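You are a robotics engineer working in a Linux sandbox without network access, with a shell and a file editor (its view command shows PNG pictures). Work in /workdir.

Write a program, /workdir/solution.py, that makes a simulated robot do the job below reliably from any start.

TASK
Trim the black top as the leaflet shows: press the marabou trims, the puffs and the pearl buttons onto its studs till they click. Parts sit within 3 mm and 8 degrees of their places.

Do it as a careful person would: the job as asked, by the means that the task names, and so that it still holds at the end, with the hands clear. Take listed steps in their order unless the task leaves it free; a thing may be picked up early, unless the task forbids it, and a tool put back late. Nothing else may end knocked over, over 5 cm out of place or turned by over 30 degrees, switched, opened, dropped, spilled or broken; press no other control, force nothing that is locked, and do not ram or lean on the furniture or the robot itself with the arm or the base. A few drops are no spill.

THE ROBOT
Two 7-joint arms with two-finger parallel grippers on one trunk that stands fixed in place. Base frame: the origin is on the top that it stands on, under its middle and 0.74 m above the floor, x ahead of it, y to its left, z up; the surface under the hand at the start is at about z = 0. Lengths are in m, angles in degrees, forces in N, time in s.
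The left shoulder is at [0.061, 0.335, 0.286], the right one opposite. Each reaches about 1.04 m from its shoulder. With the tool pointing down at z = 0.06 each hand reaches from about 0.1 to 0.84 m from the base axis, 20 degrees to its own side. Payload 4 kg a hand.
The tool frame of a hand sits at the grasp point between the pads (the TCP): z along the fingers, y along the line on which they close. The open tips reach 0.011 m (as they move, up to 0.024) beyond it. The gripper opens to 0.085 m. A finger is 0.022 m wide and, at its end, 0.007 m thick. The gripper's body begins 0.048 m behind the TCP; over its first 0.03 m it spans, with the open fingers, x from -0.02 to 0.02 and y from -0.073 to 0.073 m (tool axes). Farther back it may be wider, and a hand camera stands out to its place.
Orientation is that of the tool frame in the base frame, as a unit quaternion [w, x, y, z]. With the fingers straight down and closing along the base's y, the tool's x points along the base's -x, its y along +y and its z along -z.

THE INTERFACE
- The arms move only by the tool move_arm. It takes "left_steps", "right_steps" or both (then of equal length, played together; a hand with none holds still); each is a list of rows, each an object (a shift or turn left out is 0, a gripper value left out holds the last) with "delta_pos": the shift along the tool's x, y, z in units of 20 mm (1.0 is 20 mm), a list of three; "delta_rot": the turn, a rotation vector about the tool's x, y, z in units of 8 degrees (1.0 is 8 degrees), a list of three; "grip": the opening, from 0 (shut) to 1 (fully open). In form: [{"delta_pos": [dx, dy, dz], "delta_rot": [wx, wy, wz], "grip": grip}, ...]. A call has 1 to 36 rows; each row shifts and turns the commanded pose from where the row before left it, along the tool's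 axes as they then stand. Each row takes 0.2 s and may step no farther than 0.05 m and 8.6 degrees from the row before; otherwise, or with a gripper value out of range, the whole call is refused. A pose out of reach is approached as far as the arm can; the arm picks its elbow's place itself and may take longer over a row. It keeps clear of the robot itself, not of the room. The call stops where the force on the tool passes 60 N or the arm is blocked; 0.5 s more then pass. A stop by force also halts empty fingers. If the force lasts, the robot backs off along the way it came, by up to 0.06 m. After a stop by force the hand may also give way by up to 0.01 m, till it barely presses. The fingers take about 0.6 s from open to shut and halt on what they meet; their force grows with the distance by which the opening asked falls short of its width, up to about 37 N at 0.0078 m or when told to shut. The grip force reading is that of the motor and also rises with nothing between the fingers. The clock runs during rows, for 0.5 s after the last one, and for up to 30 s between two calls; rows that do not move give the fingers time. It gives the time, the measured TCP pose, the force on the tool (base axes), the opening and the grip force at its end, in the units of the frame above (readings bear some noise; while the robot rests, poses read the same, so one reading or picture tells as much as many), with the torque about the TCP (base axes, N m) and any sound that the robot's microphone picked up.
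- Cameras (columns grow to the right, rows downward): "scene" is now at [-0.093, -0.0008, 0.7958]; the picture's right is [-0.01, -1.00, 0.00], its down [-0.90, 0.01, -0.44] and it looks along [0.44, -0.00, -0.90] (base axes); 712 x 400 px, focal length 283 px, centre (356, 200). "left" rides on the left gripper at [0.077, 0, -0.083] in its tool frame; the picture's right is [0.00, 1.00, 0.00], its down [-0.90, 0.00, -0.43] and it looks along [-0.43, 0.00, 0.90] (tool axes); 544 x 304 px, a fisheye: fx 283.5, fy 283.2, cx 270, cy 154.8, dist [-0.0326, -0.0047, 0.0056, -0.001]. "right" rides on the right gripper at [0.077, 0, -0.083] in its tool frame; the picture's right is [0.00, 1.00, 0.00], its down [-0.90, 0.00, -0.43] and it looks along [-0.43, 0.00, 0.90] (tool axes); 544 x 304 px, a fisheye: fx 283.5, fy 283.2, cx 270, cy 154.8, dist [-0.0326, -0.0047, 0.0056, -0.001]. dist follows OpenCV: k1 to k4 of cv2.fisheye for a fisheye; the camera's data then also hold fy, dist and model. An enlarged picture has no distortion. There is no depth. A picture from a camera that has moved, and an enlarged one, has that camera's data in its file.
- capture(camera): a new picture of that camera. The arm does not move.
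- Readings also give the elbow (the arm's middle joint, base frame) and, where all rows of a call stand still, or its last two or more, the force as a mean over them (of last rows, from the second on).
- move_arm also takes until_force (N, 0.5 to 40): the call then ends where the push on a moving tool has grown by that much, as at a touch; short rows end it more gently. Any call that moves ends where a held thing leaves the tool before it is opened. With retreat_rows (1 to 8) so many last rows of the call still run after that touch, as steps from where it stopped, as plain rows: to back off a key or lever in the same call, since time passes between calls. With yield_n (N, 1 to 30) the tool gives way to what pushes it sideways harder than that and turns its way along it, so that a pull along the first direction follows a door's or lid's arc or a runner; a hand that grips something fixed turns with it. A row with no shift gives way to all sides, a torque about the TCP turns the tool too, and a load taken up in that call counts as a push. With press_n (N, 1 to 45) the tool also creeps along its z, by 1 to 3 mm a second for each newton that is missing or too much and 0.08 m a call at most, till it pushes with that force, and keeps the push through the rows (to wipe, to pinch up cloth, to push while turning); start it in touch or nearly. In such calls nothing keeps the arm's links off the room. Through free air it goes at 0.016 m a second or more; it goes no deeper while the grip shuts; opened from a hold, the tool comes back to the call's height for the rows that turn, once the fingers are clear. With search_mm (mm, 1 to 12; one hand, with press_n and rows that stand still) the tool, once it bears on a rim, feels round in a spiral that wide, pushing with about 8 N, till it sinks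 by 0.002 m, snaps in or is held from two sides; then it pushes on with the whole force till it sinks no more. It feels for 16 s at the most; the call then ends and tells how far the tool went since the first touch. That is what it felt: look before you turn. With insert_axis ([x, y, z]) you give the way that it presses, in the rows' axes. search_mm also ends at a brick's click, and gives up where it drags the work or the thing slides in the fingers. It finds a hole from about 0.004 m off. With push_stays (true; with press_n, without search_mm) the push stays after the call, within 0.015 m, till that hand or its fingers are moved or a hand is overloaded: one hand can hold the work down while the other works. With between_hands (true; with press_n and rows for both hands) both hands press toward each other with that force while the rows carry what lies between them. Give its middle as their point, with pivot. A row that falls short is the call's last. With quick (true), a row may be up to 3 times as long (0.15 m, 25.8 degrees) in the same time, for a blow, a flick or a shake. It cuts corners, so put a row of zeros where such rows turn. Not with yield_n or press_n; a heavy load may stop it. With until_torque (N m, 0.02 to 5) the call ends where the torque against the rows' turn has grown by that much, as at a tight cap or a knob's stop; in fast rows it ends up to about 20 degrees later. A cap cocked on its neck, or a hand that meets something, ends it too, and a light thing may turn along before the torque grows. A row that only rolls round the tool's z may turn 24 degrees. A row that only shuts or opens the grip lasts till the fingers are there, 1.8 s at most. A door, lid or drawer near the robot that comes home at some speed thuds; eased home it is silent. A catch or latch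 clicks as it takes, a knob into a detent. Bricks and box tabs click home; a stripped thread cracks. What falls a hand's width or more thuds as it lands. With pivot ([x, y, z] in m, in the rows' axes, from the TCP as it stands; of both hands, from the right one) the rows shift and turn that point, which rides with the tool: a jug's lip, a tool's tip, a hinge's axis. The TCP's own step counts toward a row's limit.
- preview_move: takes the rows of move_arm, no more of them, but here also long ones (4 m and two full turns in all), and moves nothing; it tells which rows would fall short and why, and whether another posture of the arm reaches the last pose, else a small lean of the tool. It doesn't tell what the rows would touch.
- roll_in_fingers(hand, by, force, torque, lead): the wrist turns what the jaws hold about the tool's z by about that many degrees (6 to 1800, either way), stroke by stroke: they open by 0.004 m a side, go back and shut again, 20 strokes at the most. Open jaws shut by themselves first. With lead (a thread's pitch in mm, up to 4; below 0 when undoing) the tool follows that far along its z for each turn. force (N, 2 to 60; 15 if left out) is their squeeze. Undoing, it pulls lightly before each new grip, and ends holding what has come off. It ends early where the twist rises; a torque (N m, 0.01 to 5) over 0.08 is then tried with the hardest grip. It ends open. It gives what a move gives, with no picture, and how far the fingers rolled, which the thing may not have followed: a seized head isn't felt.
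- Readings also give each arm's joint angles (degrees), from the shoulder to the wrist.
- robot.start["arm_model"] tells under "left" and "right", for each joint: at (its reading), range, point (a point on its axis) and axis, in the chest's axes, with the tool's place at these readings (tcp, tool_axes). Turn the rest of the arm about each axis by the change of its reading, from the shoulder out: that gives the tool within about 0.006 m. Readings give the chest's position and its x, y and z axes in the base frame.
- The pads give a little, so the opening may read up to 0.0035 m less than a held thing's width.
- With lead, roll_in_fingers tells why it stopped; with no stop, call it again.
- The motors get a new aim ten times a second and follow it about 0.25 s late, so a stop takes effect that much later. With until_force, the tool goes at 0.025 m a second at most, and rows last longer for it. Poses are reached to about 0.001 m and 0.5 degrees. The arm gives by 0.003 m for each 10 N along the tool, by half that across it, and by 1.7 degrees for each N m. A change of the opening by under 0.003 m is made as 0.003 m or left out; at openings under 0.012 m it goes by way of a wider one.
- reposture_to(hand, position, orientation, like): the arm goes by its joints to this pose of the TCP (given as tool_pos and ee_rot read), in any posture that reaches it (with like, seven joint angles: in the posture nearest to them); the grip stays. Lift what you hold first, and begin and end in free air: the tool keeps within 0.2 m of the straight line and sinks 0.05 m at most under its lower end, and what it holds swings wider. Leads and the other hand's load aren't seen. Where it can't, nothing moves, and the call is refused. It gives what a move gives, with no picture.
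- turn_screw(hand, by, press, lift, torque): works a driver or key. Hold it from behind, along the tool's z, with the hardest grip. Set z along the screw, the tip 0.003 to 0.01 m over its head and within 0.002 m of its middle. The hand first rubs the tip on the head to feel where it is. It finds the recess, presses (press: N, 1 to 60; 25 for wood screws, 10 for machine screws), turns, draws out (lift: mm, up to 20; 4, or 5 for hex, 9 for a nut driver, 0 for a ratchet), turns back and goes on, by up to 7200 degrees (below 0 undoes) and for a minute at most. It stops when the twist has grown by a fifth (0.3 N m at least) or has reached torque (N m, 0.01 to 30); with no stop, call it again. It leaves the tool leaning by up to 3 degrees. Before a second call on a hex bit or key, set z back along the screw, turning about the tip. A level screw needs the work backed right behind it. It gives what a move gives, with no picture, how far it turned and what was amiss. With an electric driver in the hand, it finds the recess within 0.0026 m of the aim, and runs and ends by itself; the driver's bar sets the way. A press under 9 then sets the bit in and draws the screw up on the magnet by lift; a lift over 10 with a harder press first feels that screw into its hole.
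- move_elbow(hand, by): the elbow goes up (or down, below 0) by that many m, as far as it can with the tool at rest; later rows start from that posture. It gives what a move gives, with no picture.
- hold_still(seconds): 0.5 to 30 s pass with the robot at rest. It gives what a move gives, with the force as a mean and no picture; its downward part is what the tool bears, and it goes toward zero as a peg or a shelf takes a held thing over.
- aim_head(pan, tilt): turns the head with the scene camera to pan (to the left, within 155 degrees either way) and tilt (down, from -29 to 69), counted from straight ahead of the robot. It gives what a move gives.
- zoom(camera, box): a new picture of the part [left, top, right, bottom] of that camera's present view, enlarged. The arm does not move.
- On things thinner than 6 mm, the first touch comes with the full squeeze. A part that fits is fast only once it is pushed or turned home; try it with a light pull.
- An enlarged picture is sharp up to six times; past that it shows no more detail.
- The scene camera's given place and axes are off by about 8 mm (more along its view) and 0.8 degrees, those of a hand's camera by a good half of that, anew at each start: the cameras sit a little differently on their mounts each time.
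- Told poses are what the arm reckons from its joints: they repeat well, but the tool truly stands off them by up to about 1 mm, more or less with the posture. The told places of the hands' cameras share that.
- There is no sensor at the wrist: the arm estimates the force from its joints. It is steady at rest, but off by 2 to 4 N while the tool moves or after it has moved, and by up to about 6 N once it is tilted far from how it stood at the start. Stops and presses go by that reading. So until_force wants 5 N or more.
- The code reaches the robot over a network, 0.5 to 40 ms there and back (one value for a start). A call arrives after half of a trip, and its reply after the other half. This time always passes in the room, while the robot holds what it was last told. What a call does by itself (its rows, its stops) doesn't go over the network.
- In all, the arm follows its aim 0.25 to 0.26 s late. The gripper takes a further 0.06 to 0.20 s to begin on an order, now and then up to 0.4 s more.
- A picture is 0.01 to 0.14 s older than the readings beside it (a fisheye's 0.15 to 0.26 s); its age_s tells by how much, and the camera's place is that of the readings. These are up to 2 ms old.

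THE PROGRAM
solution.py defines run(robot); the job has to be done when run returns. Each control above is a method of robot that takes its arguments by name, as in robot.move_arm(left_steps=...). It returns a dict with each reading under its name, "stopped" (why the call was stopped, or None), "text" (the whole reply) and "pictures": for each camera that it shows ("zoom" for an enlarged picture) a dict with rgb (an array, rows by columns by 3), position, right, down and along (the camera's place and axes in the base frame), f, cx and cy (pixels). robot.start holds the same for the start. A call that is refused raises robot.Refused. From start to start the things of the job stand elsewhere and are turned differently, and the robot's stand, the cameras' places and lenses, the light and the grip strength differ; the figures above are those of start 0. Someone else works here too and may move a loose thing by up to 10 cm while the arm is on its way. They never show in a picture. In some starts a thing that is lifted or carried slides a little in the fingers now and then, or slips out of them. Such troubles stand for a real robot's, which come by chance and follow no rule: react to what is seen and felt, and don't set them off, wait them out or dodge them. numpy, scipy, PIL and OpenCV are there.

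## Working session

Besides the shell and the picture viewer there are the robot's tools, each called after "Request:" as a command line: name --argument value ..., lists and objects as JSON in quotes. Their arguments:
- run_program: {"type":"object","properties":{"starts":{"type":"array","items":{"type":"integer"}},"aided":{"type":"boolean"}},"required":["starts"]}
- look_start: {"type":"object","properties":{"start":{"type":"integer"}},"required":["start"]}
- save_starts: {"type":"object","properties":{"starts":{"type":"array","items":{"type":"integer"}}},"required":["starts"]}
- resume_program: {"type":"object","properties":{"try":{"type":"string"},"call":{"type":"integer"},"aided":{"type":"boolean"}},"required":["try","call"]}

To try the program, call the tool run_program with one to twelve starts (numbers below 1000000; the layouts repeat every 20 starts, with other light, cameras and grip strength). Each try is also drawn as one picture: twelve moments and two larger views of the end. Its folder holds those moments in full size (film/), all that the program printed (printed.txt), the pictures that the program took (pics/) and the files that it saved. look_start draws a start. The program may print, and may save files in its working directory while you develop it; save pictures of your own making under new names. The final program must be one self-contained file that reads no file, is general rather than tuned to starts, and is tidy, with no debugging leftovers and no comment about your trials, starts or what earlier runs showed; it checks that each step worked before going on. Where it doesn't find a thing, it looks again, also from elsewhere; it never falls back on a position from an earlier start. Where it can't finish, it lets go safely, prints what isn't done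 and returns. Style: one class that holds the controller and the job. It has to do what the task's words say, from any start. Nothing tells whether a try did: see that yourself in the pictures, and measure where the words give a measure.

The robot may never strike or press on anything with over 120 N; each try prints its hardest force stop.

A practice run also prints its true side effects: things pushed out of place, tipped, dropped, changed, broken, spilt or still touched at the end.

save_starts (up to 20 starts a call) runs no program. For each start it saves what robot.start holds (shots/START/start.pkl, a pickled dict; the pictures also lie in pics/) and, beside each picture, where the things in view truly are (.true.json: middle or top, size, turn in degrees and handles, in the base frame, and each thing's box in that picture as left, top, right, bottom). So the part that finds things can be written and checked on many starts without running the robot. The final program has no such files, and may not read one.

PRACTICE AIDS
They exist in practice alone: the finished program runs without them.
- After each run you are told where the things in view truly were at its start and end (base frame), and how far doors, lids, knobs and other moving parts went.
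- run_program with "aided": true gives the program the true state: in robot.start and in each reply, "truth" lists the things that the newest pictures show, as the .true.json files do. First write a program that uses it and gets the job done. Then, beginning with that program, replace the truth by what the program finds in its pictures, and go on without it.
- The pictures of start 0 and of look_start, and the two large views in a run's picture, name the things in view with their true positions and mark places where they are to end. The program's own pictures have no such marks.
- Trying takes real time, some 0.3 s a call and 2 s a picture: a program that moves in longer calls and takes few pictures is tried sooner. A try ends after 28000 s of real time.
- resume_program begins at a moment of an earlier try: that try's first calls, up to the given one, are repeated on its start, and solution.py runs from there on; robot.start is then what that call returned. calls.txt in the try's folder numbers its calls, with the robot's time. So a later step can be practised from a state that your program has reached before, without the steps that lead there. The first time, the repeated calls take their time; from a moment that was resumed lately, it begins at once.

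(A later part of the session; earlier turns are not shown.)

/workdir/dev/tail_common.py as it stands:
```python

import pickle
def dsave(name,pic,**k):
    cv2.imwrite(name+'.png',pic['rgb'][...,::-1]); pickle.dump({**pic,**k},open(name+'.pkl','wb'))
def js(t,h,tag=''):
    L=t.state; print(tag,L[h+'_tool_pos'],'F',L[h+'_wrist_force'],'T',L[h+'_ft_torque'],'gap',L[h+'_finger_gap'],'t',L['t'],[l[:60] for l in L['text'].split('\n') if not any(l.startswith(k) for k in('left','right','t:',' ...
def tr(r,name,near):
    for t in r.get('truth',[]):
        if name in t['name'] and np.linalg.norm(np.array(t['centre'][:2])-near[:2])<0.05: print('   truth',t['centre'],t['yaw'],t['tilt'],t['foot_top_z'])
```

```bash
    def ground_height(self, points):
        """The height of what lies under these points: table, board, cups or parts."""
        local = self.to_board(points * [1, 1, 0])
        bulge = 1 - np.sum(((np.column_stack([local[:, 0], np.abs(local[:, 1])]) - CUP_MIDDLE[:2]) / CUP_HALF[:2]) ** 2, axis=1)
        heights = [(self.off_board(points) < 0) * (BOARD_Z + CUP_HALF[2] * np.sqrt(np.maximum(bulge, 0)))]
        for part in self.parts + self.placed:
            shape = KINDS[part.kind]
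            over = self.part_clearance(points * [1, 1, 0] + UP * (part.pos[2] + shape.waist), part) < -0.003
            heights.append(over * (part.pos[2] + shape.outline[-1][1] - 0.002))
        return np.max(heights, axis=0)

    def rest_level(self, part):
        """The height of a part's foot where it has come down on uneven ground."""
        steps = np.linspace(0.001, KINDS[part.kind].half + 0.004, 12)
        ahead, behind = (self.ground_height(part.pos + side * steps[:, None] * turn("z", part.yaw)[:, 0]) for side in (1, -1))
        return ((ahead[:, None] * steps + behind * steps[:, None]) / (steps[:, None] + steps)).max()

    def novelty(self, view, before, kind):
        """How surely each pixel shows a part of this kind that is new since an earlier picture, and not a known one."""
        self.read_colours(view)
        now, then = (np.log(cv2.GaussianBlur(shot.rgb.astype(np.float32), (0, 0), 1.5) + 6) for shot in (view, before))
        change = now - then
        change -= np.median(change[~view.hidden], axis=0)
        known = self.silhouette(view, [self.outline(part) for part in self.parts])
        known = ndimage.binary_dilation(known, iterations=3)
        return np.clip(np.abs(change).max(axis=2) / 0.2, 0, 1) * (view.masks[kind] & ~view.hidden & ~known)

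    def find_stray(self, kind):
        """A part that has come to lie on the board or against something, as the head's pictures show it; or None."""
        shape, cell = KINDS[kind], 0.0015
        grid = self.from_board(np.stack(np.meshgrid(np.arange(TABLE_FRONT, 0.4, cell), np.arange(TABLE_RIGHT, 0.65, cell),
                                                    indexing="ij"), axis=-1), 0.025)
        evidence = np.zeros(grid.shape[:2], np.float32)
        for view, before in zip(self.overview, self.before):
            seen = self.sample(view, self.novelty(view, before, kind).astype(np.float32), grid)
            evidence = np.where(np.isnan(seen), evidence, seen)
        span = np.arange(-42, 43) * cell
        local = np.stack(np.meshgrid(span, span, [0.0], indexing="ij"), axis=-1)[:, :, 0]
        best = (0.0, None, 0)
        for yaw in range(0, 180, 3) if shape.half else (0,):
            reach = turn("z", yaw)[:, 0] * shape.half
            kernel = np.clip((shape.radius - to_segment(local, -reach, reach)) / 0.005 + 0.3, 0, 1).astype(np.float32)
            score = cv2.filter2D(evidence, -1, kernel / kernel.sum())
            best = max(best, (score.max(), grid.reshape(-1, 3)[score.argmax()], yaw), key=lambda entry: entry[0])
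        self.score = best[0]
        if best[0] < 0.4:
            return None
        part, pixel = Part(kind, best[1], self.board[2] + best[2], tilt=None), self.project(self.scene_view, best[1])
        for _ in range(3):
            level = self.rest_level(part)
            part.pos = self.on_level(self.scene_view, pixel, level + shape.waist + 0.001) * [1, 1, 0] + UP * level
        return part

    def rescue(self, part):
        """Takes a stray part, as low down as there is room for the fingers, to where it can be looked at."""
        floor = self.ground_height(part.pos[None])[0] if KINDS[part.kind].half else part.pos[2]
        levels = np.arange(max(min(floor, BOARD_Z), part.pos[2] - 0.008), part.pos[2] + 0.0075, 0.0035)
        plan = self.fetch_plan([replace(part, pos=np.r_[part.pos[:2], level]) for level in levels], self.viewpoints)
        if not plan:
            raise RuntimeError(f"the stray {part.kind} can't be reached")
        self.carry_out(plan)

    def viewpoints(self, part):
        """A hand, and its postures that look at a part aslant from all round; None if there is no room for them."""
        for hand in self.nearer_hands(part.pos):
            postures = []
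            for side in (90, 270) if KINDS[part.kind].half else (0, 90, 180, 270):
                for swivel, pitch in itertools.product((0, 20, -20), (-22, -10)):
                    rot = pointing_down(part.yaw + side + swivel, pitch)
                    q = self.posture(hand, part.pos + UP * 0.01 - rot @ [-0.01, 0, 0.1], rot)
                    if q is not None and self.clearance(hand, q, 0.04, self.resting[self.other(hand)]) > KEEP:
                        postures.append(q)
                        break
                else:
                    break
            else:
                return hand, sorted(postures, key=lambda q: q[6])
        return None

    def stand_up(self, part):
        """One step toward having a part upright: makes room, looks which way up it lies, turns it."""
        raise RuntimeError("not written")
E
sed -i 's/t.ground_clearance(np.c_\[o+UP\*.01,np.zeros(len(o))\],p)>.012/t.ground_gaps(o+UP*.01,p).min()>.012/' dev/t6.py
python3 - <<'E'
f='/workdir/dev/t6.py'; s=open(f).read()
s=s.replace("t0=time.time(); P=t.make_plan(c,place); worst","t0=time.time()\n                try: P=t.make_plan(c,place)\n                except RuntimeError: P=None\n                worst").replace("'!' if P.keep<.01 else ''","'!!' if P.keep<.006 else '!' if P.keep<.01 else ''")
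open(f,'w').write(s)
E
cd dev; time python3 t6.py
```

```text
0 n=11 b=[ 0.316 -0.1  ]  buR buR buR-10> buR whL whR whR-17 blR blR10 blL10 puL puL 7.5s
1 n=11 b=[0.366 0.2  ]  buR buR buR whL whL17 whLr26!> whL blR blR blL puL puL 2.7s
2 n=11 b=[0.316 0.05 ]  buR buL buR-10 whL whL whL17 blR blR blR puL puL 0.7s
3 n=11 b=[0.266 0.   ]  buR buR10 buL-10> buL whL whL whR-17 blR blR blL-10> blL puL puR10 6.1s
4 n=11 b=[0.366 0.   ]  buL buL buL whL whL whL blR blR blR-17 puL puL 0.7s
5 n=11 b=[ 0.316 -0.1  ]  buR buR buR10 whL whL whL blR blR10 blR-17> blL17 puL puR 8.9s
6 n=11 b=[0.366 0.   ]  buR buR buR whL whL whL blR blL blR> blR puL puR 6.6s
7 n=11 b=[0.266 0.   ]  buR buR buL whL whL whL-17 blR blL-10 blR-17> blR-17 puL puL 2.7s
8 n=11 b=[ 0.366 -0.05 ]  buR buR buR whL whL whR blR blL blR-17 puL puL 0.6s
9 n=11 b=[0.366 0.   ]  buR buR buR whL whR whRr14> whL blR blR blR puL puL 1.3s
10 n=11 b=[0.366 0.   ]  buR buL buR10 whL whL whR blR blR blRr14> blR puL puR 1.5s
11 n=11 b=[0.366 0.   ]  buR buR buR whL whL whL-10> whL blR blL blRr26!> blR puR puR-10> puL 9.9s
12 n=11 b=[0.366 0.   ]  buR buR buR-10 whL whL whR-17> whL blR blR blL puL puL-25!> puL 9.0s
13 n=11 b=[0.316 0.05 ]  buR buR buR whL whL whL-17> whL blR blR blL-17> blR puL puL 1.9s
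14 n=11 b=[0.316 0.05 ]  buR buL buL-17> buR whL whL whL17 blR blR blR> blR puL puR-10> puL 8.9s
15 n=11 b=[0.366 0.   ]  buR buR buL-10 whL whL whL blR blR blR puL puR 0.7s
16 n=11 b=[0.316 0.   ]  buR buR-10 buL-10 whL whL whL> whL blR blR-10 blR> blR10 puL puL-10 17.3s
17 n=11 b=[0.316 0.   ]  buR buR buR whL whR whL-25> whL blR blR blL10 puL puR 1.1s
18 n=11 b=[0.316 0.1  ]  buR buR buR whL whL whL blR10 blR-10 blL puL puL10 1.9s
19 n=11 b=[0.366 0.   ]  buR buR buR whL whL whL-17> whL blR blR blL-10 puL puL 1.1s
real	1m31.726s
user	2m58.888s
sys	0m0.252s
```

```bash
cd /workdir; ls; ls src dev; wc -l src/*.py; cat dev/build.sh
```

```text
__pycache__
dev
pics
runs
shots
solution.py
src
start0
v
dev:
aid_1.py
aid_2.py
aid_3.py
aid_4.py
aid_5.py
aid_6.py
ba.py
base.py
build.sh
kin.py
off.py
ortho.py
sheet.py
src_v1
sum.py
t1.py
t10.py
t2.py
t3.py
t4.py
t5.py
t6.py
t7.py
t8.py
t9.py
tail_common.py
tail_run.py
tile.py
vw.py

src:
0_head.py
1_kin.py
2_move.py
3_see.py
4_parts.py
5_plan.py
6_hand.py
7_stray.py
8_job.py
  130 src/0_head.py
  139 src/1_kin.py
  120 src/2_move.py
  195 src/3_see.py
  295 src/4_parts.py
  192 src/5_plan.py
  211 src/6_hand.py
   85 src/7_stray.py
   55 src/8_job.py
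 1422 total
#!/bin/sh
# build.sh [tail]: solution.py from src (+ an experiment tail)
cd /workdir
if [ -n "$1" ]; then cat src/*.py dev/tail_common.py $1 > solution.py; else cat src/*.py > solution.py; fi
python3 -m py_compile solution.py
```

```bash
cd /workdir; cat src/0_head.py src/1_kin.py src/2_move.py
```

```text
"""Trims the black top: buttons, white trims, black trims and puffs, in the leaflet's order."""
import itertools
import re
from dataclasses import dataclass, replace
from types import SimpleNamespace

import cv2
import numpy as np
from scipy import ndimage
from scipy.optimize import least_squares
from scipy.spatial.transform import Rotation

HANDS = ("left", "right")
UP = np.array([0.0, 0.0, 1.0])

# The kit. The board's frame lies in the middle of the studs, x toward the straps.
ROW = (-0.155, -0.079, -0.038, 0.038, 0.079, 0.155)
STUDS = np.array([(0.0735, y) for y in ROW] + [(-0.1097, y) for y in ROW]
                 + [(0.0235, 0), (-0.0196, 0), (-0.0627, 0), (0.1385, -0.095), (0.1385, 0.095)])
PLACES = {"button": [(0.0235, 0), (-0.0196, 0), (-0.0627, 0)],
          "white trim": [(0.0735, -0.117), (0.0735, 0), (0.0735, 0.117)],
          "black trim": [(-0.1097, 0.117), (-0.1097, 0), (-0.1097, -0.117)],
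          "puff": [(0.1385, -0.095), (0.1385, 0.095)]}
SEAT_Z = 0.0237  # the foot of a part that sits on its stud before it clicks
STUD_Z = 0.0225
STUD_RADIUS = 0.0065
TOP_MIDDLE, TOP_HALF = np.array([-0.018, 0.0]), np.array([0.105, 0.175])

BOARD_MIDDLE, BOARD_HALF = np.array([0.015, 0.0]), np.array([0.149, 0.204])
BOARD_Z = 0.0215
CUP_MIDDLE, CUP_HALF = np.array([0.012, 0.089, BOARD_Z]), np.array([0.041, 0.059, 0.0135])
BRACKET_MIDDLE, BRACKET_HALF = np.array([-0.003, 0.218, 0.003]), np.array([0.013, 0.014, 0.004])
TABLE_FRONT, TABLE_RIGHT = -0.42, -0.6
LEAFLET_FOOT, LEAFLET_RIDGE = np.array([0.0965, 0.21, 0.0]), np.array([0.055, 0.21, 0.265])

# Each kind of part: half its length between the round ends, its outline as (radius, height), the height of its
# waist, how far above its foot the finger tips stay, where its sockets lie along it, the height at which it is
# carried, and the hand's leans before and after turning it when it has toppled.
TRIM = SimpleNamespace(
    half=0.045, radius=0.011, outline=((0.009, 0.001), (0.011, 0.006), (0.011, 0.011), (0.008, 0.016), (0.003, 0.019)),
    waist=0.008, spare=0.0035, sockets=(-0.038, 0.038), carry=0.048, leans=(20, 35))
BUTTON = SimpleNamespace(
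    half=0.0, radius=0.01, outline=((0.01, 0.0), (0.01, 0.0095), (0.004, 0.013)),
    waist=0.005, spare=0.002, sockets=(0.0,), carry=0.046, leans=(36, 38))
PUFF = SimpleNamespace(
    half=0.0, radius=0.017,
    outline=((0.011, 0.001), (0.016, 0.007), (0.017, 0.013), (0.015, 0.02), (0.01, 0.026), (0.004, 0.028)),
    waist=0.012, spare=0.005, sockets=(0.0,), carry=0.057, leans=(38, 38))
KINDS = {"button": BUTTON, "white trim": TRIM, "black trim": TRIM, "puff": PUFF}

# The robot.
MAST = (((0, 0, 0), (0, 0, 0.03), 0.058), ((0, 0, 0), (0, 0, 0.3), 0.04), ((-0.02, 0, 0.3), (-0.12, 0, 0.8), 0.06))
FULL_GAP = 0.085
TIP = 0.024
WIDE = (-0.7, -0.55, 0.7, 0.3)
CLOSE = (-0.53, -0.55, 0.53, 0.53)
HAND_CAMERA = np.array([0.077, 0.0, -0.083])
HOVER = 0.075
RELEASE = 0.008
KEEP = 0.02
JOINT_MARGIN = np.radians([12, 6, 12, 3, 12, 6, 12])


@dataclass(eq=False)
class Part:
    """A part, or a place for one: the middle of its foot, its heading, how much of it was seen, and its tilt.

    The tilt (None if unknown) is about the part's length, or toward the heading for a round part.
    """
    kind: str
    pos: np.ndarray
    yaw: float = 0.0
    whole: float = 1.0
    tilt: float = 0.0


def turn(axis, degrees):
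    """Rotation matrix about the x, y or z axis."""
    return Rotation.from_euler(axis, degrees, degrees=True).as_matrix()


def pointing_down(yaw, pitch=0.0, roll=0.0):
    """Tool orientation; the hand's camera lies toward the heading `yaw`."""
    return turn("z", yaw) @ np.diag([1.0, -1.0, -1.0]) @ turn("y", pitch) @ turn("x", roll)


def heading(vector):
    return np.degrees(np.arctan2(vector[1], vector[0]))


def wrap(angle, period=360.0):
    return (angle + period / 2) % period - period / 2


def to_segment(points, a, b):
    """Distance of each point from the segment a-b."""
    a, b = np.asarray(a, float), np.asarray(b, float)
    share = np.clip((points - a) @ (b - a) / max((b - a) @ (b - a), 1e-12), 0, 1)
    return np.linalg.norm(points - a - share[..., None] * (b - a), axis=-1)


def beyond(excess):
    """Distance from a box, given by how far each coordinate lies beyond the box's faces."""
    return np.linalg.norm(np.maximum(excess, 0), axis=-1) + np.minimum(excess.max(axis=-1), 0)


def corners(middle, half):
    return middle + np.array(list(itertools.product((-1, 1), repeat=len(half)))) * half


class TopTrimmer:
    def __init__(self, robot):
        self.robot = robot
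        self.state = robot.start
        self.arms = {hand: self.read_arm_model(hand) for hand in HANDS}
        self.mount = {camera: np.zeros(6) for camera in HANDS + ("scene",)}
        self.board = None
        self.room = None
        self.scene_view = None
        self.table_tint = {}
        self.parts = []
        self.places = []
        self.placed = []
        self.overview = []
        self.before = []
        self.misses = []
        self.dropped = set()
        self.astray = False
        self.fast = False
        self.resting = {}

    # ------------------------------------------------------------------ kinematics

    def read_arm_model(self, hand):
        model = self.robot.start["arm_model"][hand]
        chest = np.array(self.robot.start["chest position"])
        chest_axes = np.array(self.robot.start["chest axes"]).T
        axes = np.array(model["axis"]) @ chest_axes.T
        axes /= np.linalg.norm(axes, axis=1)[:, None]
        cross = np.array([np.cross(np.eye(3), axis) for axis in axes])
        points = np.array(model["point"]) @ chest_axes.T + chest
        tcp = chest_axes @ model["tcp"] + chest
        return SimpleNamespace(
            at=np.radians(model["at"]), limits=np.radians(model["range"]), axes=axes,
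            cross=cross, cross2=cross @ cross, points=points, tcp=tcp,
            tool=chest_axes @ np.array(model["tool_axes"]).T,
            shoulder=np.r_[points[0, :2], points[1, 2]],
            upper=np.linalg.norm(points[3] - points[1]), fore=np.linalg.norm(points[5] - points[3]),
            wrist=np.linalg.norm(tcp - points[5]))

    def forward(self, hand, q):
        """Tool position and orientation, and the joints' points and axes."""
        arm = self.arms[hand]
        change = (q - arm.at)[:, None, None]
        turns = np.eye(3) + np.sin(change) * arm.cross + (1 - np.cos(change)) * arm.cross2
        rot, shift = np.eye(3), np.zeros(3)
        points, axes = np.empty((7, 3)), np.empty((7, 3))
        for i in range(7):
            points[i], axes[i] = rot @ arm.points[i] + shift, rot @ arm.axes[i]
            rot = rot @ turns[i]
            shift = points[i] - rot @ arm.points[i]
        return rot @ arm.tcp + shift, rot @ arm.tool, points, axes

    def follow(self, hand, q, pos, rot, rounds=6):
        """The joints after the least motion from q to a nearby pose, or None if out of range."""
        for _ in range(rounds):
            now, now_rot, points, axes = self.forward(hand, q)
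            error = np.r_[pos - now, cv2.Rodrigues(rot @ now_rot.T)[0].ravel()]
            if np.linalg.norm(error) < 1e-3:
                limits = self.arms[hand].limits
                inside = (q > limits[:, 0] + JOINT_MARGIN) & (q < limits[:, 1] - JOINT_MARGIN)
                return q if inside.all() else None
            jacobian = np.vstack([np.cross(axes, now - points).T, axes.T])
            step = jacobian.T @ np.linalg.solve(jacobian @ jacobian.T + 1e-6 * np.eye(6), error)
            q = q + step * min(1.0, 0.3 / np.abs(step).max())
        return None

    def posture(self, hand, pos, rot):
        """Joints for a tool pose with the elbow up, or None if there are none."""
        arm = self.arms[hand]
        reach = pos - arm.wrist * rot[:, 2] - arm.shoulder
        span = np.linalg.norm(reach)
        if not arm.upper - arm.fore + 0.1 < span < arm.upper + arm.fore - 0.012:
            return None
        bearing = np.arctan2(reach[1], reach[0])
        outward = np.array([np.cos(bearing), np.sin(bearing), 0.0])
        q = np.zeros(7)
        q[0] = bearing * arm.axes[0, 2]
        q[1] = np.arccos(reach[2] / span) - np.arccos(
            (arm.upper ** 2 + span ** 2 - arm.fore ** 2) / (2 * arm.upper * span))
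        q[3] = np.arccos((span ** 2 - arm.upper ** 2 - arm.fore ** 2) / (2 * arm.upper * arm.fore))
        q[5] = np.pi - np.arctan2(rot[:, 2] @ outward, -rot[2, 2]) - q[1] - q[3]
        _, unrolled, _, axes = self.forward(hand, q)
        q[6] = np.arctan2(np.cross(unrolled[:, 0], rot[:, 0]) @ axes[6], unrolled[:, 0] @ rot[:, 0])
        return self.follow(hand, q, pos, rot, rounds=14)

    def joints(self, hand):
        return np.radians(self.state[hand + "_joint angles"])

    def pose(self, hand):
        w, x, y, z = self.state[hand + "_ee_rot"]
        return np.array(self.state[hand + "_tool_pos"]), Rotation.from_quat([x, y, z, w]).as_matrix()

    def gap(self, hand):
        return self.state[hand + "_finger_gap"]

    # ------------------------------------------------------------------ clearances

    @staticmethod
    def hand_balls(pos, rot, gap):
        """Balls (x, y, z, radius) that cover the gripper, its camera and the wrist."""
        half = gap / 2
        side = [(x, half + 0.004, z, 0.004) for x in (-0.007, 0.007) for z in (0.020, 0.011)]
        side += [(x, y, z, r) for x in (-0.007, 0.007) for y, z, r in (
            (half + 0.011, 0.0, 0.008), (half + 0.026, -0.02, 0.012), (0.052 + 0.12 * gap, -0.05, 0.013))]
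        side += [(0, 0.046, -0.072, 0.022), (0.05, 0.022, -0.16, 0.028)]
        middle = [(0, 0, -0.07, 0.03), (0, 0, -0.10, 0.04), (0, 0, -0.13, 0.04), (0, 0, -0.17, 0.042),
                  (0, 0, -0.21, 0.042), (0.083, 0, -0.097, 0.028), (0.05, 0, -0.11, 0.025)]
        balls = np.array(side + [(x, -y, z, r) for x, y, z, r in side] + middle)
        balls[:, :3] = balls[:, :3] @ rot.T + pos
        return balls

    def arm_balls(self, hand, q):
        """Balls that cover the upper arm, and those that cover the forearm."""
        pos, _, points, _ = self.forward(hand, q)
        upper = np.linspace(np.r_[points[1], 0.06], np.r_[points[3], 0.06], 9)
        fore = np.linspace(np.r_[points[3], 0.055], np.r_[points[5], 0.05], 7)
        wrist = np.r_[0.8 * points[5] + 0.2 * pos, 0.048]
        return upper, np.vstack([fore, wrist])

    def robot_balls(self, hand, q):
        """Balls that cover one arm in posture q."""
        return np.vstack([*self.arm_balls(hand, q), self.hand_balls(*self.forward(hand, q)[:2], self.gap(hand))])

    def leaflet_clearance(self, points):
        """Distance of each point from the leaflet, a wedge that leans back toward the wall."""
        x, y, yaw = self.room.leaflet
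        local = (points - [x, y, 0.0]) @ turn("z", yaw)
        slope = LEAFLET_RIDGE - LEAFLET_FOOT * [-1, 1, 1]
        before = (local - LEAFLET_RIDGE) @ [-slope[2], 0, slope[0]] / np.linalg.norm(slope)
        return beyond(np.stack([np.abs(local[..., 1]) - LEAFLET_FOOT[1],
                                np.maximum(before, local[..., 2] - LEAFLET_RIDGE[2])], axis=-1))

    def room_clearance(self, points):
        """Distance of each point from the walls, the leaflet, the head's mast and the arms' bases."""
        room = self.room
        leaflet = self.leaflet_clearance(points)
        bases = [to_segment(points, arm.shoulder * [1, 1, 0], arm.shoulder) - 0.05 for arm in self.arms.values()]
        mast = [to_segment(points, a, b) - radius for a, b, radius in MAST]
        return np.minimum.reduce([room.back - points[:, 0], room.left - points[:, 1], leaflet, *bases, *mast])

    def clearance(self, hand, q, gap, other):
        """The least room that an arm has in posture q; `other` are the other arm's balls."""
        pos, rot, _, _ = self.forward(hand, q)
        upper, fore = self.arm_balls(hand, q)
        gripper = self.hand_balls(pos, rot, gap)
        balls = np.vstack([upper[4:], fore, gripper])
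        gaps = [(self.room_clearance(balls[:, :3]) - balls[:, 3]).min()]
        for ours, theirs, keep in ((balls, other, 0.03), (gripper, upper, 0.0)):
            apart = np.linalg.norm(ours[:, None, :3] - theirs[:, :3], axis=2) - ours[:, 3:] - theirs[:, 3]
            gaps.append(apart.min() - keep)
        return min(gaps)

    def nearer_hands(self, spot):
        return sorted(HANDS, key=lambda hand: np.linalg.norm(self.arms[hand].shoulder - spot))

    @staticmethod
    def other(hand):
        return HANDS[1 - HANDS.index(hand)]

    # ------------------------------------------------------------------ motion

    def call(self, control, **arguments):
        """Runs a control, and listens for a stud that snaps shut or pops open."""
        self.state = getattr(self.robot, control)(**arguments)
        heard = " ".join(line for line in self.state["text"].splitlines() if line.startswith("heard"))
        for sound in re.findall("snap|click|pop", heard):
            self.fast = sound != "pop"
        return self.state

    def play(self, hand, rows, **options):
        """Plays rows; returns why they were stopped, or None."""
        for first in range(0, len(rows), 36):
            if self.call("move_arm", **{hand + "_steps": rows[first:first + 36]}, **options)["stopped"]:
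                return self.state["stopped"]
        return None

    @staticmethod
    def line(start, end, step=0.03, degrees=7.0):
        """Poses along the straight way between two poses, without the first."""
        rotvec = Rotation.from_matrix(start[1].T @ end[1]).as_rotvec()
        count = int(np.ceil(max(np.linalg.norm(end[0] - start[0]) / step,
                                np.degrees(np.linalg.norm(rotvec)) / degrees, 1)))
        return [(start[0] + (end[0] - start[0]) * share, start[1] @ Rotation.from_rotvec(rotvec * share).as_matrix())
                for share in np.arange(1, count + 1) / count]

    def rows(self, hand, poses):
        """The rows that lead from the present pose through these."""
        poses = [self.pose(hand)] + poses
        return [{"delta_pos": (a[1].T @ (b[0] - a[0]) / 0.02).tolist(),
                 "delta_rot": (Rotation.from_matrix(a[1].T @ b[1]).as_rotvec(degrees=True) / 8).tolist()}
                for a, b in zip(poses, poses[1:])]

    def move(self, hand, pos, rot, step=0.03, **options):
        return self.play(hand, self.rows(hand, self.line(self.pose(hand), (pos, rot), step)), **options)

    def set_gap(self, hand, gap):
        self.play(hand, [{"grip": float(np.clip(gap / FULL_GAP, 0, 1))}])

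    def trace(self, hand, q, poses, gap, keep, load=None):
        """The posture of an arm that has followed poses from posture q; None if it can't with `keep` to spare.

        `load` are points of a held part in the tool's frame; with one, more room is kept away from the way's ends.
        """
        for pos, rot in poses:
            extra = 0.0
            if load is not None:
                extra = 0.2 * min(np.linalg.norm((pos - end[0])[:2]) for end in (poses[0], poses[-1]))
                if self.room_clearance(load @ rot.T + pos).min() < min(extra - 0.002, KEEP):
                    return None
            q = self.follow(hand, q, pos, rot)
            if q is None or self.clearance(hand, q, gap, self.resting[self.other(hand)]) < min(keep + extra, KEEP):
                return None
        return q

    def swing_clearance(self, hand, start, end, other):
        """The least clearance on the way from one posture to another, joint by joint."""
        count = int(np.abs(end - start).max() / 0.06) + 2
        least = np.inf
        for q in np.linspace(start, end, count)[1:]:
            lowest = self.hand_balls(*self.forward(hand, q)[:2], self.gap(hand))[:, 2].min()
            least = min(least, self.clearance(hand, q, self.gap(hand), other), lowest - 0.03)
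            if least < 0:
                break
        return least

    def swing_routes(self, hand, start, goal):
        """Series of postures that may lead from one to another: straight, through high ones, through scattered ones."""
        yield [goal]
        highs = [self.posture(hand, self.arms[hand].shoulder + [radius, 0, -0.05], pointing_down(0))
                 for radius in (0.36, 0.28)]
        middle = (start[0] + goal[0]) / 2
        for high, bearings in itertools.product(highs, (
                (middle, middle), (start[0], goal[0]), (start[0], start[0]), (goal[0], goal[0]), (0.0, 0.0))):
            yield [np.r_[bearing, high[1:6], q[6]] for bearing, q in zip(bearings, (start, goal))] + [goal]
        limits, chance = self.arms[hand].limits, np.random.default_rng(0)
        for _ in range(300):
            shares = chance.random((2, 7))
            vias = [np.r_[q[0], highs[0][1:6], q[6]] * share + q * (1 - share) for q, share in zip((start, goal), shares)]
            vias = np.clip(vias + chance.normal(0, 0.2, (2, 7)), limits[:, 0] + JOINT_MARGIN, limits[:, 1] - JOINT_MARGIN)
            yield [*vias, goal]

    def swing(self, hand, goal):
        """Takes an empty hand to a posture by its joints."""
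        start, other = self.joints(hand), self.robot_balls(self.other(hand), self.joints(self.other(hand)))
        wanted = min([0.025] + [0.8 * self.clearance(hand, q, self.gap(hand), other) for q in (start, goal)])
        for route in self.swing_routes(hand, start, goal):
            if all(self.swing_clearance(hand, a, b, other) >= wanted for a, b in zip([start] + route, route)):
                for q in route:
                    self.reposture(hand, q)
                return
        raise RuntimeError(f"the {hand} arm finds no way")

    def reposture(self, hand, q):
        """Goes to a posture, in halves if the whole way is refused."""
        pos, rot, _, _ = self.forward(hand, q)
        x, y, z, w = Rotation.from_matrix(rot).as_quat()
        try:
            self.call("reposture_to", hand=hand, position=pos.tolist(), orientation=[w, x, y, z],
                      like=np.degrees(q).tolist())
        except self.robot.Refused as refusal:
            if np.abs(q - self.joints(hand)).max() < 0.6:
                raise RuntimeError(f"the {hand} arm can't take a posture: {refusal}") from None
            self.reposture(hand, (q + self.joints(hand)) / 2)
            self.reposture(hand, q)
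        if self.state["stopped"]:
            raise RuntimeError(f"the {hand} arm was stopped on its way")

    def note(self, text):
        print(f"[{self.state['t']:6.1f} s] {text}")

    def attempt(self, step, *arguments):
        """Does a step; returns whether it went through, and tells why if it didn't."""
        try:
            step(*arguments)
        except (RuntimeError, self.robot.Refused) as mishap:
            self.note(mishap)
            return False
        return True
```

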